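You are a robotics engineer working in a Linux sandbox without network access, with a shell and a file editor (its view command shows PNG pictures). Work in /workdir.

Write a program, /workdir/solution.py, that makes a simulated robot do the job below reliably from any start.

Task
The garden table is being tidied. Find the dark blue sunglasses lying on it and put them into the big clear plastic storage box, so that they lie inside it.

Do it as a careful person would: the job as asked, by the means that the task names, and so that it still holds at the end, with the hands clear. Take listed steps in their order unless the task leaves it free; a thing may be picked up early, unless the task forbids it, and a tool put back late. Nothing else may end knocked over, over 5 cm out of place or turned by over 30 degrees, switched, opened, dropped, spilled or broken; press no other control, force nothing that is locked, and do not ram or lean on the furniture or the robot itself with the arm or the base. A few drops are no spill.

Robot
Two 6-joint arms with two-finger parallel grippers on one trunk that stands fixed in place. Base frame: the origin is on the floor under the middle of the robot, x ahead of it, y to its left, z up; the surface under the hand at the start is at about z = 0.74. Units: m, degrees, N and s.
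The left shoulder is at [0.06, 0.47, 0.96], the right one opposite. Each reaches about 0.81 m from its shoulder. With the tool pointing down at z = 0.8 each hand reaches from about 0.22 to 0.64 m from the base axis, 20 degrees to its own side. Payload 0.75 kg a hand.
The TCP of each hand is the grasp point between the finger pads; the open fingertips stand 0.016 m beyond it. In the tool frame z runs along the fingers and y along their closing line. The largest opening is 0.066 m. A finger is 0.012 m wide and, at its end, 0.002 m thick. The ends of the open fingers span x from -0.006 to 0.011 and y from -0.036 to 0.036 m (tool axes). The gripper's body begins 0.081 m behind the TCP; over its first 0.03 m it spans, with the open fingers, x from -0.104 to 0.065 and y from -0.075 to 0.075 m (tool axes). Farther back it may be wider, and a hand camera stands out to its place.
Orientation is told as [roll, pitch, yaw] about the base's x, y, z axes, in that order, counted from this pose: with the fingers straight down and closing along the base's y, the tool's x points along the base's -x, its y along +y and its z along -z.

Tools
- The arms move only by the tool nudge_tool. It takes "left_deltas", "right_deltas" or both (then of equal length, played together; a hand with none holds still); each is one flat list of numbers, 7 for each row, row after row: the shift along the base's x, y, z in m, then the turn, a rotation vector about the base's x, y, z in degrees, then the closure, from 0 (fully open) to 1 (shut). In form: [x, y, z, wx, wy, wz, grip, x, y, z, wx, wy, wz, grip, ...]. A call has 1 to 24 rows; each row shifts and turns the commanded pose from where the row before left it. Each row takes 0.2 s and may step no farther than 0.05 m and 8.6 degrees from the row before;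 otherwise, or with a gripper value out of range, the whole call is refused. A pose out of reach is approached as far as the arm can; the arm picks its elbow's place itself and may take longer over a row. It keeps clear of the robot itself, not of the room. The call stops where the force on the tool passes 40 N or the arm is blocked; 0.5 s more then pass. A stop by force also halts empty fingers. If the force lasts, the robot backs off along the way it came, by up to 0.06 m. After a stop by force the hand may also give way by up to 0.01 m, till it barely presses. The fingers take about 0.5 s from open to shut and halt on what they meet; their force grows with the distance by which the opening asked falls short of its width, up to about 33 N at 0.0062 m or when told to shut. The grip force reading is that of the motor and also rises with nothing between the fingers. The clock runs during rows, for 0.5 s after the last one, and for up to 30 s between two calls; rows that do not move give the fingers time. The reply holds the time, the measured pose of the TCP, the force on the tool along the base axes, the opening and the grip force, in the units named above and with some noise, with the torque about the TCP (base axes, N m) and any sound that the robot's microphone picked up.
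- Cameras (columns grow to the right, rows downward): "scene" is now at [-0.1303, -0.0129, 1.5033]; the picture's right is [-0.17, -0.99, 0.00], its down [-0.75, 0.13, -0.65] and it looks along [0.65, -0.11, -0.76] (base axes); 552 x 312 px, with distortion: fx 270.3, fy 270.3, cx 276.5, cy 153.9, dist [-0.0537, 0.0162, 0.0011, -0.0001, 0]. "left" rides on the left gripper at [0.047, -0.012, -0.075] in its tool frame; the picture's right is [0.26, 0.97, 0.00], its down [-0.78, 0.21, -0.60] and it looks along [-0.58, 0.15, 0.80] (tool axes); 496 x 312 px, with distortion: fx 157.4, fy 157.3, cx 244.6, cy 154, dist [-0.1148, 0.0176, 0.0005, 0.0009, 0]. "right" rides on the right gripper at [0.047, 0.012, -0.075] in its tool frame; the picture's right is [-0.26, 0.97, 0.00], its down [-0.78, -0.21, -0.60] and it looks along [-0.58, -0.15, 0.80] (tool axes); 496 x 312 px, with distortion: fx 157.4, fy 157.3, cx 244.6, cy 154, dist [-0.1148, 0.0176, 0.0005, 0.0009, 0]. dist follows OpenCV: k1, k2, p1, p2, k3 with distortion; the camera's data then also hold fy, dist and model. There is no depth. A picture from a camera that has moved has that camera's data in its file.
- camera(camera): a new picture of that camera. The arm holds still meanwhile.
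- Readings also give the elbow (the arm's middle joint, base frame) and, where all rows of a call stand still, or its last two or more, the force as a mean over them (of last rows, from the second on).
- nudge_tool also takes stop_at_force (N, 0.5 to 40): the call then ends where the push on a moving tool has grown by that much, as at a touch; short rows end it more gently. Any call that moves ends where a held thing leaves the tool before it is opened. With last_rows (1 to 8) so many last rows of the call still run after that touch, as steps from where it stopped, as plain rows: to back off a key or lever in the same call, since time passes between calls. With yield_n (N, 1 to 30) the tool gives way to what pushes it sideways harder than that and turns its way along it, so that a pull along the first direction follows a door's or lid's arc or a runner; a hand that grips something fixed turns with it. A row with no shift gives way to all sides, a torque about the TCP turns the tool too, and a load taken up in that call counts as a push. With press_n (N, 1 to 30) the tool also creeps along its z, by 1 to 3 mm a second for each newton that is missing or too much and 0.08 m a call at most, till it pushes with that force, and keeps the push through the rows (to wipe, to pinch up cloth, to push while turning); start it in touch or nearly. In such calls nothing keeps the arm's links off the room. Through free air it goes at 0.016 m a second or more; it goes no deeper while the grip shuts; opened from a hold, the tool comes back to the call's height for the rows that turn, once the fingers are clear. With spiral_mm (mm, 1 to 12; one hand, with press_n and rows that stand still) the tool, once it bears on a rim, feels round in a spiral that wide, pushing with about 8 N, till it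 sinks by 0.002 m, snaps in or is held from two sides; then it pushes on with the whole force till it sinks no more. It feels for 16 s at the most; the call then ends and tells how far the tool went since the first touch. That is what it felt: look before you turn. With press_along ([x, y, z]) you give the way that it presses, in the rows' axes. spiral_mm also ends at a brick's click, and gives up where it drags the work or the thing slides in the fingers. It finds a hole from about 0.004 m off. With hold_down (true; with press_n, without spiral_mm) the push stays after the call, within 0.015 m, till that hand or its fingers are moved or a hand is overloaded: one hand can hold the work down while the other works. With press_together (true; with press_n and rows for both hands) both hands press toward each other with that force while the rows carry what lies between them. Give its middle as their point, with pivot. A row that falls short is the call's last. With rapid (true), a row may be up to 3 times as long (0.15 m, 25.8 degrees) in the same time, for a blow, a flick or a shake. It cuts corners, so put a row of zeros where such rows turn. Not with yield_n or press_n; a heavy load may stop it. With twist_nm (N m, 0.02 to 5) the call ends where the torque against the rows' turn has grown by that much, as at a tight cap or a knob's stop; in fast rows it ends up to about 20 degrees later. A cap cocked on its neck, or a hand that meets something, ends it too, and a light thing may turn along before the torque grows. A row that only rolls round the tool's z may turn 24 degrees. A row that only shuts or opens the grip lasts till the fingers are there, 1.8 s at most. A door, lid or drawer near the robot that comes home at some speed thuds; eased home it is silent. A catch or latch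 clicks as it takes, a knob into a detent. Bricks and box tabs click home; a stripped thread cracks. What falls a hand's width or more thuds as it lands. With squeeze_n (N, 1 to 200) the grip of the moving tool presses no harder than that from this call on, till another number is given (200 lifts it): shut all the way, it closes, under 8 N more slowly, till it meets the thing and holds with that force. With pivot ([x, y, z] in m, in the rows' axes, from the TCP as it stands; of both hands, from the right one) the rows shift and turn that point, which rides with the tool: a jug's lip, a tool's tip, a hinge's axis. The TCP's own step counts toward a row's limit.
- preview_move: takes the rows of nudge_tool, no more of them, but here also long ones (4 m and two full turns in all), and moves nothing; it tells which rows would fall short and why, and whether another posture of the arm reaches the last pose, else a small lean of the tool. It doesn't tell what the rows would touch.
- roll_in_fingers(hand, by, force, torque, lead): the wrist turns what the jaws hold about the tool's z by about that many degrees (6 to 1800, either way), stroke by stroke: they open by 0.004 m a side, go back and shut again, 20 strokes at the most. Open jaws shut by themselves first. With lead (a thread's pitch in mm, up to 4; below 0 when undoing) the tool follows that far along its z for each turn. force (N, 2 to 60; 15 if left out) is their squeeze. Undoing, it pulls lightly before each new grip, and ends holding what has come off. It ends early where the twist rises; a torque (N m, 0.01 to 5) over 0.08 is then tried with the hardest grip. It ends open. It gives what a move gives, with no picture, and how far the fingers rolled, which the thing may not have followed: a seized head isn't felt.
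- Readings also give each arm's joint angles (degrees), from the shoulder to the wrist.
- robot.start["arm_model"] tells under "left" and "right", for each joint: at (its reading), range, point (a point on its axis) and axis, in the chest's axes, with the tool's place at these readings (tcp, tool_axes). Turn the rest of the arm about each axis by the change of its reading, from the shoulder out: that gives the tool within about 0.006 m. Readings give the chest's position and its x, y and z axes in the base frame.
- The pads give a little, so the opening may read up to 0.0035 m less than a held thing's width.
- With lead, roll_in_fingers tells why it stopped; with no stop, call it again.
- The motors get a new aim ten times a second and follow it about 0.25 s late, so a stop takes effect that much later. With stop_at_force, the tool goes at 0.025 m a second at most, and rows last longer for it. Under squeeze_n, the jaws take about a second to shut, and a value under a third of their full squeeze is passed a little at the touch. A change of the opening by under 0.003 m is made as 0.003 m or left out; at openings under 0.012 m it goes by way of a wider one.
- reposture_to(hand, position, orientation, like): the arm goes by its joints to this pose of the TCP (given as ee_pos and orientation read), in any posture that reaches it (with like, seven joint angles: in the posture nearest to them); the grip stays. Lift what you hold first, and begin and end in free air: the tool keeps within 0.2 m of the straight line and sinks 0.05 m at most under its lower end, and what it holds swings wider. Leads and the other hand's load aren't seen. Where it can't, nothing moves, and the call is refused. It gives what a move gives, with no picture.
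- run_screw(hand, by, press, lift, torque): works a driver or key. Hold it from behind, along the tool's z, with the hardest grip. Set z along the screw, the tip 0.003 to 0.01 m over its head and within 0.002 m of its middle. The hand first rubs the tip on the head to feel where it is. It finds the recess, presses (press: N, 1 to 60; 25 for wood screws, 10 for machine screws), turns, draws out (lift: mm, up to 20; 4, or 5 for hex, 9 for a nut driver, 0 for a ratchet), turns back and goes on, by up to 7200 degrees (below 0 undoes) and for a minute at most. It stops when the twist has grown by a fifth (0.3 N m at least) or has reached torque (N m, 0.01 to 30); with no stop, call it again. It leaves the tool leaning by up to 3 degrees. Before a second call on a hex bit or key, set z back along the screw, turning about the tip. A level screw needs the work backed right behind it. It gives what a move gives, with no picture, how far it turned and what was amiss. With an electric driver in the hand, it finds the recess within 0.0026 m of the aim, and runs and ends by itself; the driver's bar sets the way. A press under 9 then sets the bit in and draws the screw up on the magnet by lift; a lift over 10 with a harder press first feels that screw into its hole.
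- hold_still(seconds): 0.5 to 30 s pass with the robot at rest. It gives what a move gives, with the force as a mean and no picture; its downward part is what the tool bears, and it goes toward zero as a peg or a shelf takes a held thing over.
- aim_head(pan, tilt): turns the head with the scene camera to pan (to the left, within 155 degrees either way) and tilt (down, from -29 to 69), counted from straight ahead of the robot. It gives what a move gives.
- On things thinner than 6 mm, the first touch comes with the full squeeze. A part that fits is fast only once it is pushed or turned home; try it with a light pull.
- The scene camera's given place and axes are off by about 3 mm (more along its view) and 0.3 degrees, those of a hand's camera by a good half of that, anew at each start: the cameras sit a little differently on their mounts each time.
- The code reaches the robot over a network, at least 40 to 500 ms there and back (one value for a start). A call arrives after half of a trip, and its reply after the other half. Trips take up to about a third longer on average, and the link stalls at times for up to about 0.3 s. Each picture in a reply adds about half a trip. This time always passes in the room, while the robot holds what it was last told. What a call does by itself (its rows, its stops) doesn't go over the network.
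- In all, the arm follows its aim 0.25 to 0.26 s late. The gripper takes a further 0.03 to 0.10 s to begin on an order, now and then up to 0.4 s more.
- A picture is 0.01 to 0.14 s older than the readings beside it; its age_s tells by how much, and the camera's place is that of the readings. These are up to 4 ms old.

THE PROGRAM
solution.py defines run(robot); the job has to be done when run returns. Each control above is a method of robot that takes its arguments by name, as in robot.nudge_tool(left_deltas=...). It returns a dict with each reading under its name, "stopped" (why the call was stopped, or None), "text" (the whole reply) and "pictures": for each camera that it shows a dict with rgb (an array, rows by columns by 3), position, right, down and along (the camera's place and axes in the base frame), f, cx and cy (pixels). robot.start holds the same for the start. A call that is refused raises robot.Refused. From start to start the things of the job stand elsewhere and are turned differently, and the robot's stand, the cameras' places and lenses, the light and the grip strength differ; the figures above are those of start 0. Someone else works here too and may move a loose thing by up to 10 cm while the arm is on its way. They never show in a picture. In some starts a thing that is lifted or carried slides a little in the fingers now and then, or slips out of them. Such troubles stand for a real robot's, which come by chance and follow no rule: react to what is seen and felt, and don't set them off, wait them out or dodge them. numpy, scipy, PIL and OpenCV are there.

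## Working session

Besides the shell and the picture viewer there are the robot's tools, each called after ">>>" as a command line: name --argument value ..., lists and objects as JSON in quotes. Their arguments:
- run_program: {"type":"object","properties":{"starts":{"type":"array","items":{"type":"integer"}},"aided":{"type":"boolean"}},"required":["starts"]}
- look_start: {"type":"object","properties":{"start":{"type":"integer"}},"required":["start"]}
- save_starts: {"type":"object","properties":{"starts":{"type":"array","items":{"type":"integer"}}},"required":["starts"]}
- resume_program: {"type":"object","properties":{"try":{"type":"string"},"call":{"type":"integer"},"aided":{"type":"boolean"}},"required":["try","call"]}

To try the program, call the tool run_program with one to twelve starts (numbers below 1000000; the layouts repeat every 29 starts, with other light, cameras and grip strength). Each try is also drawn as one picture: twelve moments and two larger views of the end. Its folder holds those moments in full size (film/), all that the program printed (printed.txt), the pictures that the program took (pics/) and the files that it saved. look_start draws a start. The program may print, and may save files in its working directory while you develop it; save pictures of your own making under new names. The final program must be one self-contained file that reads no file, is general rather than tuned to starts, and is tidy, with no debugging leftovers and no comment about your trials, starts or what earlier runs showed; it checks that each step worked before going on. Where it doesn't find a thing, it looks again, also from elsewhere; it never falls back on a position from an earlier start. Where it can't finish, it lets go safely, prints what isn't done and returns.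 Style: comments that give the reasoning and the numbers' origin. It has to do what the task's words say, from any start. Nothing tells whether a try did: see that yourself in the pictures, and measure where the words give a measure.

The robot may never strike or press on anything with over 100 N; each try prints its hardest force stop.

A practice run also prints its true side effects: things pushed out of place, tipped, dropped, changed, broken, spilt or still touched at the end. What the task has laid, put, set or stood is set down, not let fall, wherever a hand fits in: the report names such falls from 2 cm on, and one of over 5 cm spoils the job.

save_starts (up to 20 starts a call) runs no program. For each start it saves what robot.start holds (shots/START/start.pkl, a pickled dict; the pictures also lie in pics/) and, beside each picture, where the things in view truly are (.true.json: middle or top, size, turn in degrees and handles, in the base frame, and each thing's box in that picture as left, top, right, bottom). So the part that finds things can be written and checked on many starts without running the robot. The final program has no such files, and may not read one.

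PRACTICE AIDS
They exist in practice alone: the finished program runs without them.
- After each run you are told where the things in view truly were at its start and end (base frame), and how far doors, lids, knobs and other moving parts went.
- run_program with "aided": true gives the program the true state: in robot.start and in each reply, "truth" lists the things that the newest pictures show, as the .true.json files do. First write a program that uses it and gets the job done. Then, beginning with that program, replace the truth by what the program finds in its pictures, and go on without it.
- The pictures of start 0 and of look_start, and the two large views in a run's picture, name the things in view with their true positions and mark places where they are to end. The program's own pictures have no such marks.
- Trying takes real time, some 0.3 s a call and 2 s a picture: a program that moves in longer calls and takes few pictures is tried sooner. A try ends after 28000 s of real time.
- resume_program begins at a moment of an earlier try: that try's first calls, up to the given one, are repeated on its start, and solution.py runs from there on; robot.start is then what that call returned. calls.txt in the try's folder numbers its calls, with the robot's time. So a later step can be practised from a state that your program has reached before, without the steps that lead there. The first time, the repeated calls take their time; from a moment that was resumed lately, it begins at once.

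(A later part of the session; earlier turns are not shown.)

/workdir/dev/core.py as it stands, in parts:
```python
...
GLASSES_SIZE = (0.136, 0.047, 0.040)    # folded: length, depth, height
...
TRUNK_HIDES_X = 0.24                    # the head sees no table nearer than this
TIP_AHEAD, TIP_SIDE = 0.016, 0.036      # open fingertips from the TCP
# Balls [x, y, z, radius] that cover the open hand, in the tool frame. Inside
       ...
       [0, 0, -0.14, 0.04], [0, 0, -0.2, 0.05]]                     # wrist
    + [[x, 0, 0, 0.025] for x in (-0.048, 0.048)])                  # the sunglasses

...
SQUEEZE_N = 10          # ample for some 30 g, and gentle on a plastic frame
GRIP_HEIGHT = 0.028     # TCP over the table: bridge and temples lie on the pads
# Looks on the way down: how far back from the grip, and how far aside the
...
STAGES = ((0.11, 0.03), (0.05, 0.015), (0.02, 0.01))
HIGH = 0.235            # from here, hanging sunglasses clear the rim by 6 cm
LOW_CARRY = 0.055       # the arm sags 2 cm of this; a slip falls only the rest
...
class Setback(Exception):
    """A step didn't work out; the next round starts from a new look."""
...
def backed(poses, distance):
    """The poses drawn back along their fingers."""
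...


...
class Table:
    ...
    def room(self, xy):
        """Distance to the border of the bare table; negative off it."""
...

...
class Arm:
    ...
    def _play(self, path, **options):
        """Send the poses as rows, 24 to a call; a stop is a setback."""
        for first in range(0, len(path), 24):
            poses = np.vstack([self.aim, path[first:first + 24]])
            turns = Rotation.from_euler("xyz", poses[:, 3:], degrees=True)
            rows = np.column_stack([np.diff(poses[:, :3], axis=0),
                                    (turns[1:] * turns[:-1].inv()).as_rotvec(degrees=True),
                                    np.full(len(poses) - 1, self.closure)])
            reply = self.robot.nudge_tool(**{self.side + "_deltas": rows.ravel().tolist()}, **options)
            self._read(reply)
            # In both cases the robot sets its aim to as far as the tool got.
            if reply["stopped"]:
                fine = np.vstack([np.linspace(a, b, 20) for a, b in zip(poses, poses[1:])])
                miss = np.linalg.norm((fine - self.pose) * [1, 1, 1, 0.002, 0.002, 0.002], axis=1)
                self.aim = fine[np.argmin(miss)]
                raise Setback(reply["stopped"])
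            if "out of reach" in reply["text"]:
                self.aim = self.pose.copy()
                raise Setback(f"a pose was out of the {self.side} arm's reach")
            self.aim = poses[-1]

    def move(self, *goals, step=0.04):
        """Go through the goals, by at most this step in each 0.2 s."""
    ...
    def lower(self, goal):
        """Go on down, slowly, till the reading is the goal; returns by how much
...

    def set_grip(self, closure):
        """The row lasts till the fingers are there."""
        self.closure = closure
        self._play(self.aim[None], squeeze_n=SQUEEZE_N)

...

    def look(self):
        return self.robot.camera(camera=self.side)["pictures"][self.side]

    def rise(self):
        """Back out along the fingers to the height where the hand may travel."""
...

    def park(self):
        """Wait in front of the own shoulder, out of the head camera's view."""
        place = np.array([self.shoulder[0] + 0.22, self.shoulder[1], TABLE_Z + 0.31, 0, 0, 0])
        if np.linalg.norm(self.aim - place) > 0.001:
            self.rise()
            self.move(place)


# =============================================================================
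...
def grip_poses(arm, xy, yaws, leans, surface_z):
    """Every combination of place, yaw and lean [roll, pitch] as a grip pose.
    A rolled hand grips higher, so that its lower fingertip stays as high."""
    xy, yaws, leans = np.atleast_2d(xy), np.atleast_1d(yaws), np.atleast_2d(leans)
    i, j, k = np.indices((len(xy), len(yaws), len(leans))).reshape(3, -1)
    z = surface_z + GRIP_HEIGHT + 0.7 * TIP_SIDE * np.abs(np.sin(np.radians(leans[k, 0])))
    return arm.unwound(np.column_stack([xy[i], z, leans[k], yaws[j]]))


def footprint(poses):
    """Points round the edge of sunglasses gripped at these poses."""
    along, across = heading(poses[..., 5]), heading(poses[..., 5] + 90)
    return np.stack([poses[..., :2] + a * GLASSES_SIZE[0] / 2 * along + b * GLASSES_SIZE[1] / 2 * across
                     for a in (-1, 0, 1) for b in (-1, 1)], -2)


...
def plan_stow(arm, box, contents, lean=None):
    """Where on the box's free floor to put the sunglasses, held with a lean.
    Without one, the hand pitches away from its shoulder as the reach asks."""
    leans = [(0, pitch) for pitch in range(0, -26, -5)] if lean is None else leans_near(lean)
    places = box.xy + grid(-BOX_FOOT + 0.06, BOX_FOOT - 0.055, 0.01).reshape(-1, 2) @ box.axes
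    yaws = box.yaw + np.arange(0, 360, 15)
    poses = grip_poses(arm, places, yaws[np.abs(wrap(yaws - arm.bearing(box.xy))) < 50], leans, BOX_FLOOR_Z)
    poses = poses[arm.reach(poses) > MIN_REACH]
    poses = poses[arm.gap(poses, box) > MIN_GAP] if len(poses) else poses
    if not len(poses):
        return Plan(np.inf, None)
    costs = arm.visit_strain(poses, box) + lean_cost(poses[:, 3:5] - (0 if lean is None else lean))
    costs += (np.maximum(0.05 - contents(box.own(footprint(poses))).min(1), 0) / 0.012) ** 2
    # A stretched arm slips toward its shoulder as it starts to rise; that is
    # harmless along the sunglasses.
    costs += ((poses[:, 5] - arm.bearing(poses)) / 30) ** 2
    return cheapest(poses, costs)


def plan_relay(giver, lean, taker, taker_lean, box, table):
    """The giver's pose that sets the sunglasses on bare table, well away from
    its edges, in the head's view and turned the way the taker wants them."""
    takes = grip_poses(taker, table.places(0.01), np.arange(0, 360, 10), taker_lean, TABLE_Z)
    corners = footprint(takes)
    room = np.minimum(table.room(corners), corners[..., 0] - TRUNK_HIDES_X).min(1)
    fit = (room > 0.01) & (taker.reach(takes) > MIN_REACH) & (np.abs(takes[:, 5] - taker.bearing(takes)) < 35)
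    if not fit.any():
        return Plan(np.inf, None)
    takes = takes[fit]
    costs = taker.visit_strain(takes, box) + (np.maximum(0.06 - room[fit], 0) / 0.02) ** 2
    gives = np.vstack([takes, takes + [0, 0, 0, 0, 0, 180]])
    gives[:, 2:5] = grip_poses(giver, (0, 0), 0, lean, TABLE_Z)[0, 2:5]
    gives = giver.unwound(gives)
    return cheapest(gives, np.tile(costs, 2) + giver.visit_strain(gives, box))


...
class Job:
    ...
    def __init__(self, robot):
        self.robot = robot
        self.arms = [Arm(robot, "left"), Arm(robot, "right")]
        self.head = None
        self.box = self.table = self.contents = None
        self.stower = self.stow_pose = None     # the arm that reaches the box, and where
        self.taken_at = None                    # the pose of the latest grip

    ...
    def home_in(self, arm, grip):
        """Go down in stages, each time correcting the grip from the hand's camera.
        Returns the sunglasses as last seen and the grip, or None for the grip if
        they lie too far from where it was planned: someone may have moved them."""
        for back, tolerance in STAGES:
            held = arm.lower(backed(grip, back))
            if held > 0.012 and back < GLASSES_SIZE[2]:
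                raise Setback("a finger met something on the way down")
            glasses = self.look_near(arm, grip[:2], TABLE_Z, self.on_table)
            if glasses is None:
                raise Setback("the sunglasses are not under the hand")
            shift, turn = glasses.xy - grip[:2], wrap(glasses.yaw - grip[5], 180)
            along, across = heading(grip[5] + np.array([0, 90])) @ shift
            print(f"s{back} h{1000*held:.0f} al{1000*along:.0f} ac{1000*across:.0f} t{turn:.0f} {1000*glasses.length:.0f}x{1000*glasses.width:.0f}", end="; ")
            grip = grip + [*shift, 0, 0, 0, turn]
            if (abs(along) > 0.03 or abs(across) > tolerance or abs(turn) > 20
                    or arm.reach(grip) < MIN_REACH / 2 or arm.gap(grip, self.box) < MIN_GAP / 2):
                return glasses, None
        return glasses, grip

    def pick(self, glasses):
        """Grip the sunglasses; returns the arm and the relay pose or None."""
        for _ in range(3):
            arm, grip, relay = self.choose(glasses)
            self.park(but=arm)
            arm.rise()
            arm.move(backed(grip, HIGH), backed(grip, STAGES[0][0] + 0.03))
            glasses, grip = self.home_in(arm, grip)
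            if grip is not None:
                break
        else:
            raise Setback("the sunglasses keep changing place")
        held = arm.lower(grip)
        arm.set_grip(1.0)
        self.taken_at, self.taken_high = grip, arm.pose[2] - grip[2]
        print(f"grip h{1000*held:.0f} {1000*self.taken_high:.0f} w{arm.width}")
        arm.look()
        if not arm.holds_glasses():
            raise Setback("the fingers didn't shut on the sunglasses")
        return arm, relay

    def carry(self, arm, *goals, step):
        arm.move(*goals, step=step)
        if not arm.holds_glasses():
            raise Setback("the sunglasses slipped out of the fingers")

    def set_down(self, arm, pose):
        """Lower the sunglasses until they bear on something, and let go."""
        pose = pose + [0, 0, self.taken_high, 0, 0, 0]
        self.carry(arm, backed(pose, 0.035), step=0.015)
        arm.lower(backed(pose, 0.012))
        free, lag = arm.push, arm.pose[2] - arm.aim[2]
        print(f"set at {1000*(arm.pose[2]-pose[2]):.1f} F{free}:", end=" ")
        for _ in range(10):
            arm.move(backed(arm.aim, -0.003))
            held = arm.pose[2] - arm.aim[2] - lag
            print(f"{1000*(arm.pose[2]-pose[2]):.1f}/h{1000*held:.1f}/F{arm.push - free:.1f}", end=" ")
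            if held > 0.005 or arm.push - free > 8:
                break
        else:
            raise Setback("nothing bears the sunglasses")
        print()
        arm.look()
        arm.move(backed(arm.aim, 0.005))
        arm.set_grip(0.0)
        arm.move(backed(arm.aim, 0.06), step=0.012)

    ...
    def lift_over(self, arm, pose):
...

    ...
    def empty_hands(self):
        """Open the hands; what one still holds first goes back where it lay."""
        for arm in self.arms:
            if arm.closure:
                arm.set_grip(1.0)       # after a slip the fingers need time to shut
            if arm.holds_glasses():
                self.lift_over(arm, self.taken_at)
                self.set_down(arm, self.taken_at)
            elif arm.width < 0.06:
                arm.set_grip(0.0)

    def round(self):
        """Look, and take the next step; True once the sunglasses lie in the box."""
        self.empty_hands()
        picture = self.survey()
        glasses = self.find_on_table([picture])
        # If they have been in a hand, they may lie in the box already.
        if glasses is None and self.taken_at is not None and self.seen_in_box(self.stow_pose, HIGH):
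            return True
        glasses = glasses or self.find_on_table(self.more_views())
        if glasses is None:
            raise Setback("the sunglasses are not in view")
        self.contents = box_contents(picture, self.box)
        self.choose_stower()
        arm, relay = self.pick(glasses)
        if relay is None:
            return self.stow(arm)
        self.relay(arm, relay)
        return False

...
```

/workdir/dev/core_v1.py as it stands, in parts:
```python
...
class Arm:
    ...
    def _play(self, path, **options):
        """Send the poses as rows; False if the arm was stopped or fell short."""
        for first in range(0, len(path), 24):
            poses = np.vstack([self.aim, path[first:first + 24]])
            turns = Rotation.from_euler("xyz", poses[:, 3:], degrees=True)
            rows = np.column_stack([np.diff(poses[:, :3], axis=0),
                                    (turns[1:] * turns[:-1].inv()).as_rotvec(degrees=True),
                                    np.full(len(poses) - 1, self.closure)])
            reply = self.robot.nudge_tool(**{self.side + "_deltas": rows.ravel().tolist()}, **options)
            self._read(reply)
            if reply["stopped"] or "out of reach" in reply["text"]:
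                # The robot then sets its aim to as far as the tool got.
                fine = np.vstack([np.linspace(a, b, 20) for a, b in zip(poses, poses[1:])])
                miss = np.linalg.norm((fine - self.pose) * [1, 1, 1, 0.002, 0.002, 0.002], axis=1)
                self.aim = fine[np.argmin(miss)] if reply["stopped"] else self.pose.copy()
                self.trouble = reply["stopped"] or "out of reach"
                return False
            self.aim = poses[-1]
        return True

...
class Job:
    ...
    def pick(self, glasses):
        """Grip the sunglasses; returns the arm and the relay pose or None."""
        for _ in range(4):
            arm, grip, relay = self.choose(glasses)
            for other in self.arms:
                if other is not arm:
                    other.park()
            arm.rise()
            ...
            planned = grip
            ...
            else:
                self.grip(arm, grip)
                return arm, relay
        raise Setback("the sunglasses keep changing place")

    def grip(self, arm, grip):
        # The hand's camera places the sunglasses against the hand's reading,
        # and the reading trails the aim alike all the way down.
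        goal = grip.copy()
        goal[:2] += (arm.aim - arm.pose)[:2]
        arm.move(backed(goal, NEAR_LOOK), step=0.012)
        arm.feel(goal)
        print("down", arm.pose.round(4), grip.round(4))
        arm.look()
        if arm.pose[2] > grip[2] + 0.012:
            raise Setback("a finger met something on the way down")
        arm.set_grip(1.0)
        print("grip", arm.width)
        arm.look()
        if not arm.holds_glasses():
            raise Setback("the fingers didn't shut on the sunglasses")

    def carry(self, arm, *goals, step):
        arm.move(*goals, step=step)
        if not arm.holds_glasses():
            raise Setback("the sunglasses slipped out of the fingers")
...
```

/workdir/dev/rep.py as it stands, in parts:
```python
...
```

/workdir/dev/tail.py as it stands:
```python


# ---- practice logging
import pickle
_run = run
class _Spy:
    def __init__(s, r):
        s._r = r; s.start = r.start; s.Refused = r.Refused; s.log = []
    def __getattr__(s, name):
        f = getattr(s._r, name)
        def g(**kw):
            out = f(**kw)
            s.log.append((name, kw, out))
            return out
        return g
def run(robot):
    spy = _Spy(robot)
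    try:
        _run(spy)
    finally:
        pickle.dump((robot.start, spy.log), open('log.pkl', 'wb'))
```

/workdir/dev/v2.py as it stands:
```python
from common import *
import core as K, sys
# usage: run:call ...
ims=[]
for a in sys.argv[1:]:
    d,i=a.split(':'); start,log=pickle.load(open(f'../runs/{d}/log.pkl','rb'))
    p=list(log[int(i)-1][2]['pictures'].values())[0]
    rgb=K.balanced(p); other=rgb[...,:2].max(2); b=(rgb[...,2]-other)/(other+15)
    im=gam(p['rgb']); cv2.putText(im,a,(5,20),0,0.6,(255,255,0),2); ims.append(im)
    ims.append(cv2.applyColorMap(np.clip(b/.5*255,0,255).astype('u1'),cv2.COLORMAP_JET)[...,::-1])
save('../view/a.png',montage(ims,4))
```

View /workdir/view/a.png

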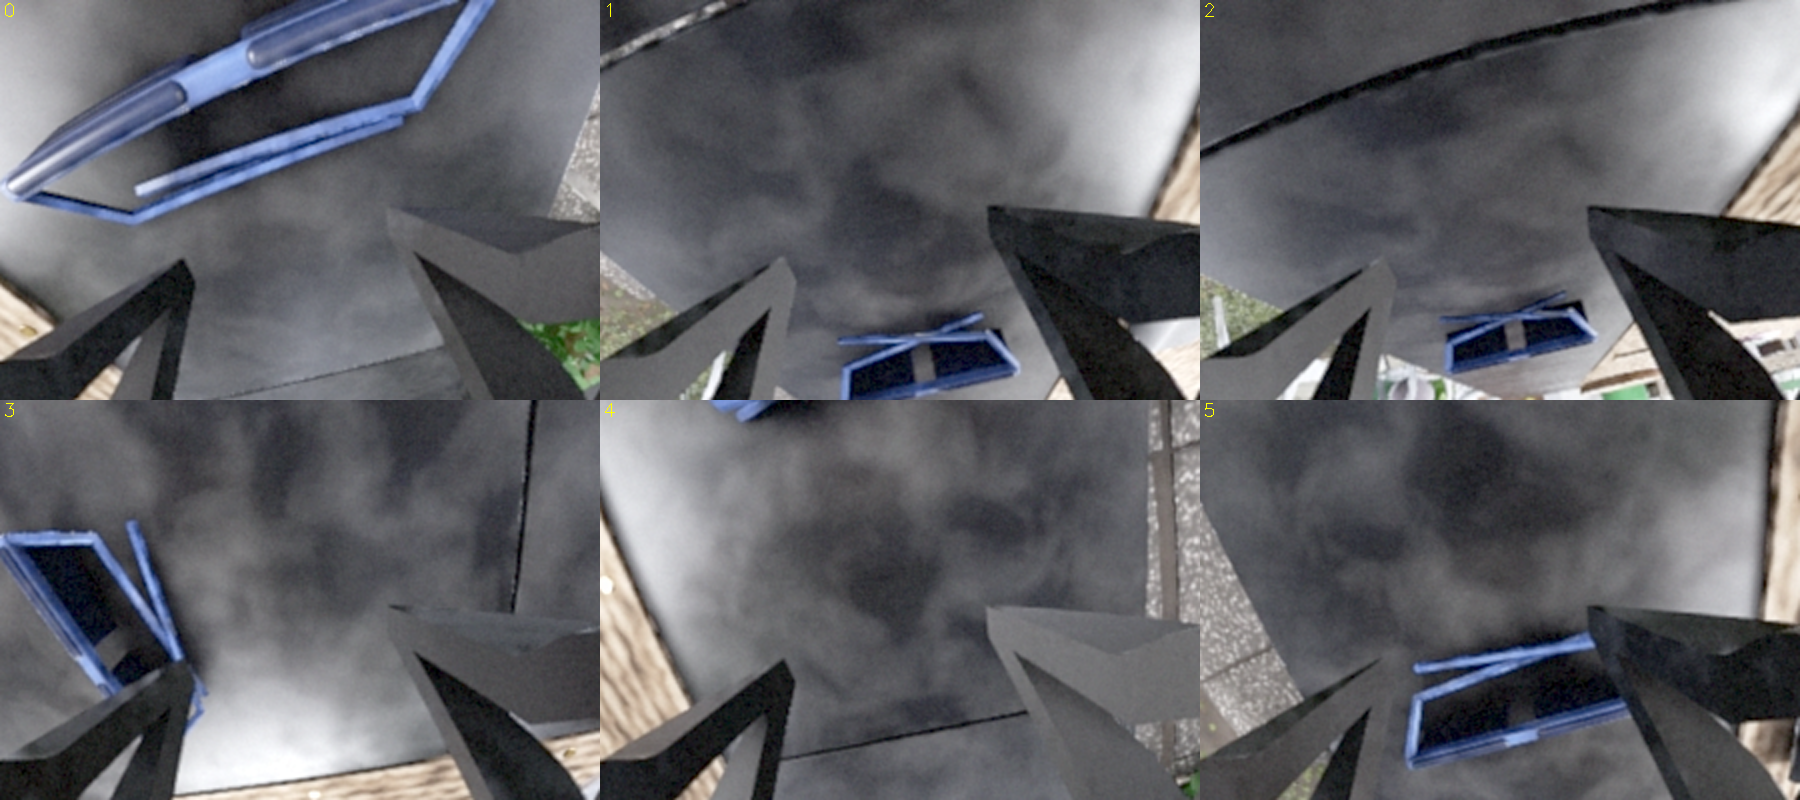

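```bash
cd /workdir/dev && cat > edit5.py <<'EOF'
s=open('core.py').read()
def rep(a,b):
    global s
    assert s.count(a)==1,(s.count(a),a)
    s=s.replace(a,b)
def cut(a,b,new):
    global s
    i=s.index(a); j=s.index(b,i); s=s[:i]+new+s[j:]
rep('''TIP_AHEAD, TIP_SIDE = 0.016, 0.036      # open fingertips from the TCP''','''FULL_OPENING = 0.066''')
rep('''    + [[x, 0, 0, 0.025] for x in (-0.048, 0.048)])                  # the sunglasses''','''    + [[x, y, 0, 0.025] for x in (-0.048, 0.048) for y in (-0.02, 0.02)])   # the sunglasses''')
cut('GRIP_HEIGHT = 0.028','HIGH = 0.235','''GRIP_HEIGHT = 0.028     # TCP over the table; the fingertips reach 16 mm lower
OVER_TEMPLES = 0.014    # from so much higher, they pass 1 cm over the temples
IN_LOOP = 0.024         # this opening puts a finger between front and temples
RELEASE = 0.03          # opened by more than this, that finger would jam there
# Looks on the way down: how far back from the grip, and how far aside the
# sunglasses may turn out to lie. At the last, the fingertips are at their top.
STAGES = ((0.11, 0.03), (0.06, 0.015), (0.03, 0.01))
''')
cut('''            # In both cases the robot sets its aim''','''            self.aim = poses[-1]''','''            if reply["stopped"] or "out of reach" in reply["text"]:
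                self.aim = self.pose.copy()         # the robot resets its aim so
                raise Setback(reply["stopped"] or f"a pose was out of the {self.side} arm's reach")
''')
cut('    def set_grip(self','    def look(self)','''    def set_opening(self, opening):
        """The row lasts till the fingers are there, or hold something."""
        self.closure = max(1 - opening / FULL_OPENING, 0.0)
        self._play(self.aim[None], squeeze_n=SQUEEZE_N)

    def release(self):
        self.set_opening(self.width + RELEASE if self.closure == 1 else (1 - self.closure) * FULL_OPENING)

    def holds_glasses(self):
        """Empty fingers shut to 0; the front leaves 5 mm, crossed temples 3 mm."""
        return self.closure == 1 and self.width > 0.001

''')
rep('''            self.rise()
            self.move(place)''','''            self.rise()
            if not self.holds_glasses():
                self.closure = 0.0
            self.move(place)''')
rep('''    A rolled hand grips higher, so that its lower fingertip stays as high."""''','''    A rolled hand grips higher, for the sake of its lower fingertip."""''')
rep('0.7 * TIP_SIDE * np.abs','IN_LOOP / 2 * np.abs')
rep('''    """Points round the edge of sunglasses gripped at these poses."""''','''    """Points round sunglasses gripped at these poses, with the temples to either side."""''')
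rep('b * GLASSES_SIZE[1] / 2 * across','b * GLASSES_SIZE[1] * across')
rep('np.maximum(0.05 - contents(','np.maximum(0.035 - contents(')
rep('(np.maximum(0.06 - room[fit], 0) / 0.02)','(np.maximum(0.045 - room[fit], 0) / 0.02)')
rep('fit = (room > 0.01)','fit = (room > 0)')
rep('''            if held > 0.012 and back < GLASSES_SIZE[2]:
                raise Setback("a finger met something on the way down")
''','')
cut('''        held = arm.lower(grip)
''','    def carry(self','''        self.grip(arm, grip)
        return arm, relay

    def grip(self, arm, pose):
        """Pinch the front. The temples cross only 1 cm over the table, too low to
        hold by; so the fingers first close in above them, which slides the front
        toward the middle, and then go down on both sides of it. Sunglasses that
        have tipped over stop the fingers earlier, and are gripped as they are."""
        held = arm.lower(backed(pose, OVER_TEMPLES))
        if held > 0.009:
            raise Setback("a finger met something on the way down")
        arm.set_opening(IN_LOOP)
        print(f"over h{1000*held:.0f} w{arm.width}", end=" ")
        arm.look()
        if arm.width < IN_LOOP + 0.003:
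            held = arm.lower(pose)
        arm.set_opening(0.0)
        self.taken_at, self.taken_high = pose, arm.pose[2] - pose[2]
        print(f"grip h{1000*held:.0f} {1000*self.taken_high:.0f} w{arm.width}")
        arm.look()
        if not arm.holds_glasses():
            raise Setback("the fingers didn't shut on the sunglasses")

''')
cut('''        arm.lower(backed(pose, 0.012))''','''        arm.move(backed(arm.aim, 0.06), step=0.012)''','''        push, lag = arm.push, arm.pose[2] - arm.aim[2]
        arm.lower(backed(pose, 0.009))
        # They touch within 1 cm of the expected height. In free air the lag
        # wavers by 3 mm and the push by 3.5 N; in touch a step adds 4 mm and 6 N.
        print("set", end=" ")
        for _ in range(8):
            print(f"{1000*(arm.pose[2]-pose[2]):.1f}/h{1000*(arm.pose[2] - arm.aim[2] - lag):.1f}/F{arm.push - push:.1f}", end=" ")
            if arm.pose[2] - arm.aim[2] - lag > 0.005 or arm.push - push > 5.5:
                break
            arm.move(backed(arm.aim, -0.004))
        else:
            raise Setback("nothing bears the sunglasses")
        print("w", arm.width)
        arm.look()
        arm.move(backed(arm.aim, 0.005))        # take the push off
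        arm.release()
''')
cut('''            if arm.closure:
''','    def round(self)','''            if arm.closure == 1:
                arm.set_opening(0.0)        # after a slip the fingers need time to shut
            if arm.holds_glasses():
                self.lift_over(arm, self.taken_at)
                self.set_down(arm, self.taken_at)
            elif arm.closure:
                arm.release()

''')
rep('''        self.taken_at = None                    # the pose of the latest grip''','''        self.taken_at = None                    # the planned pose of the latest grip
        self.taken_high = 0.0                   # how much higher the hand really was''')
open('core.py','w').write(s)
EOF
python edit5.py && grep -n "set_grip\|TIP_" core.py; python rep.py 009_start40 x | tail -2; python v2.py 009_start40:$(python rep.py 009_start40 x | tail -1 | cut -d' ' -f1) 009_start38:$(python rep.py 009_start38 x | tail -1 | cut -d' ' -f1); cd ..; cat dev/core.py dev/tail.py > solution.py
```

```text
36    cam left ([0.608, 0.133, 0.77], -25.0, 1, [0.749, 0.79])
41    cam left ([0.609, 0.135, 0.77], -25.0, 1, [0.749, 0.79])
```

View /workdir/view/a.png

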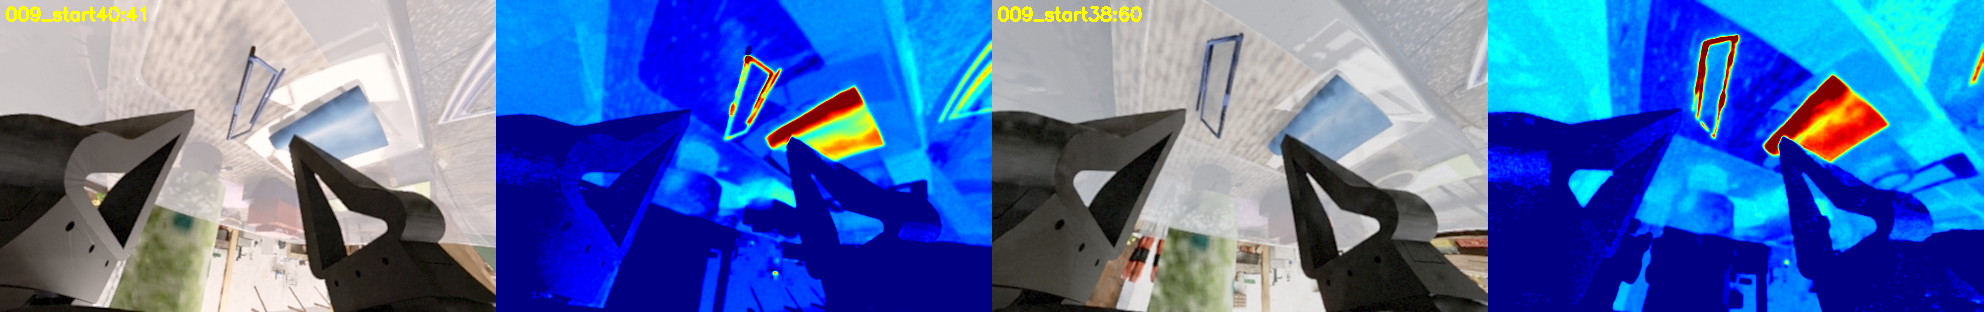

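>>> run_program --starts '[30,35,39,41,42,43]' --aided true

```text
start 30: the program ran to its end; ended at 177 s after 101 calls; force stops 0; side effects: none; picture: runs/012_start30/film.png
truly, at the start (base frame, m): sunglasses middle [0.425, -0.126, 0.76], turned 151.0 degrees; clear storage box middle [0.68, 0.23, 0.821], turned 129.0 degrees
truly, at the end (base frame, m): sunglasses middle [0.639, 0.189, 0.77], turned -33.0 degrees; clear storage box middle [0.679, 0.23, 0.821], turned 129.0 degrees
truly, parts that move: table lamp switch turns from 0 (shut) to 52 (open) degrees: -0 at the start, -0 to -0 on the way, -0 at the end
options [(inf, 'left'), (2.2, 'right')]
s0.11 h1 al-0 ac-7 t-3 137x47; Setback: the sunglasses are not under the hand
options [(inf, 'left'), (2.4, 'right')]
s0.11 h-1 al-2 ac-6 t-5 136x48; s0.06 h-3 al3 ac1 t0 137x46; s0.03 h3 al0 ac1 t0 136x45; over h-2 w0.0241 grip h0 -0 w0.0045
set 7.2/h-1.8/F0.0 2.9/h-2.1/F0.5 1.0/h0.0/F2.3 -0.7/h2.3/F5.7 w 0.0045
options [(0.1, 'left')]
s0.11 h-1 al8 ac-3 t-4 145x43; s0.06 h-0 al0 ac-2 t-0 141x42; s0.03 h-0 al-1 ac-2 t-0 135x39; over h0 w0.0241 grip h-1 -0 w0.0056
box [1. 0.] 0.4 False
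set 8.6/h0.1/F-1.6 6.0/h1.3/F-0.8 1.9/h1.0/F-0.8 -0.4/h2.4/F0.1 -2.5/h4.1/F0.7 -3.1/h7.2/F3.2 w 0.0056
in box None
in box None
Setback: the sunglasses are not in view
in box (array([0.639, 0.188]), np.float64(0.6))
The sunglasses lie in the box.

start 35: the program ran to its end; ended at 92 s after 65 calls; force stops 0; side effects: none; picture: runs/012_start35/film.png
truly, at the start (base frame, m): sunglasses middle [0.532, -0.187, 0.76], turned 160.0 degrees; clear storage box middle [0.68, 0.23, 0.821], turned 129.0 degrees
truly, at the end (base frame, m): sunglasses middle [0.616, 0.167, 0.773], turned -34.0 degrees; clear storage box middle [0.68, 0.23, 0.821], turned 129.0 degrees
options [(inf, 'left'), (2.3, 'right')]
s0.11 h-2 al-21 ac-7 t-8 138x46; s0.06 h-4 al-0 ac0 t1 136x45; s0.03 h-3 al-0 ac0 t1 136x44; over h4 w0.0248 grip h6 3 w0.0056
set 17.7/h8.7/F4.1 w 0.0053
options [(0.0, 'left')]
s0.11 h-1 al-6 ac12 t6 127x46; s0.06 h-2 al1 ac2 t-1 126x46; s0.03 h-2 al2 ac3 t2 126x43; over h-1 w0.0241 grip h-1 0 w0.0063
box [-2. -1.] -0.2 False
set 9.3/h0.6/F0.6 9.1/h4.3/F3.5 8.8/h7.8/F3.2 w 0.0028
in box (array([0.607, 0.175]), np.float64(1.4))
The sunglasses lie in the box.

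start 39: the program ran to its end; ended at 100 s after 66 calls; force stops 0; side effects: none; picture: runs/012_start39/film.png
truly, at the start (base frame, m): sunglasses middle [0.436, -0.288, 0.76], turned 57.0 degrees; clear storage box middle [0.644, 0.194, 0.821], turned 129.0 degrees
truly, at the end (base frame, m): sunglasses middle [0.595, 0.162, 0.77], turned -35.0 degrees; clear storage box middle [0.644, 0.194, 0.821], turned 129.0 degrees
truly, parts that move: table lamp switch turns from 0 (shut) to 52 (open) degrees: -0 at the start, -0 to -0 on the way, -0 at the end
options [(inf, 'left'), (2.0, 'right')]
s0.11 h-1 al-2 ac-5 t1 136x49; s0.06 h-0 al0 ac-1 t0 137x49; s0.03 h0 al-1 ac-1 t1 136x46; over h-1 w0.0242 grip h-0 -1 w0.0054
set 7.6/h-1.4/F1.6 6.5/h1.5/F4.0 6.3/h5.3/F8.5 w 0.0054
options [(0.1, 'left')]
s0.11 h-4 al4 ac14 t3 141x42; s0.06 h-0 al-0 ac-1 t1 138x41; s0.03 h-1 al4 ac-4 t-4 134x38; over h0 w0.0259 grip h-0 0 w0.0054
box [0. 2.] -0.1 False
set 10.0/h1.3/F0.3 6.8/h2.0/F1.3 2.3/h1.3/F2.9 2.3/h5.2/F4.7 w 0.0054
in box (array([0.591, 0.154]), np.float64(0.5))
The sunglasses lie in the box.

start 41: the program ran to its end; ended at 84 s after 69 calls; force stops 0; side effects: none; picture: runs/012_start41/film.png
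truly, at the start (base frame, m): sunglasses middle [0.519, -0.348, 0.76], turned 45.0 degrees; clear storage box middle [0.609, 0.159, 0.821], turned 129.0 degrees; screwdriver middle [0.704, -0.158, 0.867], turned 135.0 degrees
truly, at the end (base frame, m): sunglasses middle [0.518, 0.104, 0.77], turned 144.0 degrees; clear storage box middle [0.609, 0.159, 0.821], turned 129.0 degrees
truly, parts that move: table lamp switch turns from 0 (shut) to 52 (open) degrees: -0 at the start, -0 to -0 on the way, -0 at the end
options [(inf, 'left'), (4.6, 'right')]
s0.11 h1 al8 ac-13 t-2 136x52; s0.06 h-5 al-1 ac-4 t-1 136x49; s0.03 h-1 al-1 ac-1 t1 136x47; over h-0 w0.0244 grip h4 3 w0.0055
set 7.1/h-1.9/F-0.3 3.5/h-1.5/F-0.8 0.1/h-0.9/F2.6 0.1/h3.1/F4.5 0.0/h7.0/F8.2 w 0.0055
options [(0.0, 'left')]
s0.11 h-1 al14 ac4 t-3 138x48; s0.06 h-6 al-1 ac3 t3 140x46; s0.03 h-0 al0 ac0 t-3 141x46; over h0 w0.0237 grip h5 0 w0.0055
box [-0.  1.] 0.5 False
set 5.5/h-3.4/F0.4 1.6/h-3.3/F0.2 -1.5/h-2.5/F1.8 -1.6/h1.4/F3.5 -1.9/h5.0/F5.6 w 0.0055
in box (array([0.521, 0.103]), np.float64(0.3))
The sunglasses lie in the box.

start 42: the program ran to its end; ended at 101 s after 71 calls; force stops 0; side effects: none; picture: runs/012_start42/film.png
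truly, at the start (base frame, m): sunglasses middle [0.581, -0.317, 0.76], turned 106.0 degrees; clear storage box middle [0.609, 0.159, 0.821], turned 129.0 degrees; screwdriver middle [0.704, -0.158, 0.867], turned 135.0 degrees; screwdriver middle [0.714, -0.187, 0.867], turned 138.0 degrees; rechargeable table lamp middle [0.721, -0.038, 0.983], turned 135.0 degrees
truly, at the end (base frame, m): sunglasses middle [0.521, 0.074, 0.77], turned 126.0 degrees; clear storage box middle [0.609, 0.159, 0.821], turned 129.0 degrees
options [(inf, 'left'), (5.1, 'right')]
s0.11 h1 al-1 ac-3 t10 136x50; s0.06 h-2 al-2 ac-2 t0 136x47; s0.03 h-3 al-2 ac-1 t0 136x47; over h0 w0.024 grip h6 4 w0.0055
set 7.4/h-1.6/F0.6 5.4/h0.4/F2.7 3.7/h2.7/F5.4 3.2/h6.2/F11.5 w 0.006
options [(0.1, 'left')]
s0.11 h-1 al-8 ac9 t8 135x47; s0.06 h-1 al65 ac-37 t-1 140x34; options [(1.4, 'left')]
s0.11 h-0 al7 ac-7 t-1 136x45; s0.06 h-2 al-0 ac0 t-0 132x45; s0.03 h1 al3 ac-2 t1 134x49; over h-0 w0.024 grip h6 5 w0.006
box [-8. -8.] -0.9 False
set 16.7/h8.2/F5.8 w 0.006
in box (array([0.52 , 0.083]), np.float64(0.9))
The sunglasses lie in the box.

start 43: the program ran to its end; ended at 105 s after 79 calls; force stops 0; side effects: none; picture: runs/012_start43/film.png
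truly, at the start (base frame, m): sunglasses middle [0.461, -0.201, 0.76], turned 131.0 degrees; clear storage box middle [0.609, 0.159, 0.821], turned 129.0 degrees
truly, at the end (base frame, m): sunglasses middle [0.528, 0.086, 0.77], turned 124.0 degrees; clear storage box middle [0.609, 0.159, 0.821], turned 129.0 degrees
options [(inf, 'left'), (2.6, 'right')]
s0.11 h-3 al-6 ac3 t-10 137x46; s0.06 h-0 al21 ac-3 t1 137x46; s0.03 h-1 al65 ac-15 t0 141x49; options [(inf, 'left'), (5.3, 'right')]
s0.11 h-2 al1 ac8 t3 137x51; s0.06 h-3 al0 ac-1 t-1 137x50; s0.03 h-3 al-1 ac1 t1 138x51; over h-0 w0.024 grip h0 0 w0.0061
set 6.3/h-2.6/F-1.2 2.7/h-2.2/F0.3 0.6/h-0.4/F2.1 -1.1/h1.9/F4.8 -1.5/h5.4/F8.6 w 0.0065
options [(0.0, 'left')]
s0.11 h-6 al-7 ac2 t-1 141x50; s0.06 h-1 al1 ac4 t0 143x49; s0.03 h0 al1 ac3 t-1 143x48; over h1 w0.024 grip h-1 -0 w0.0052
box [-6. -5.] -0.7 False
set 9.4/h0.7/F0.6 4.7/h-0.1/F0.7 2.1/h1.1/F1.0 -2.3/h0.6/F1.6 -3.2/h3.6/F3.8 -3.2/h7.4/F5.1 w 0.0052
in box (array([0.527, 0.089]), np.float64(0.3))
The sunglasses lie in the box.
```

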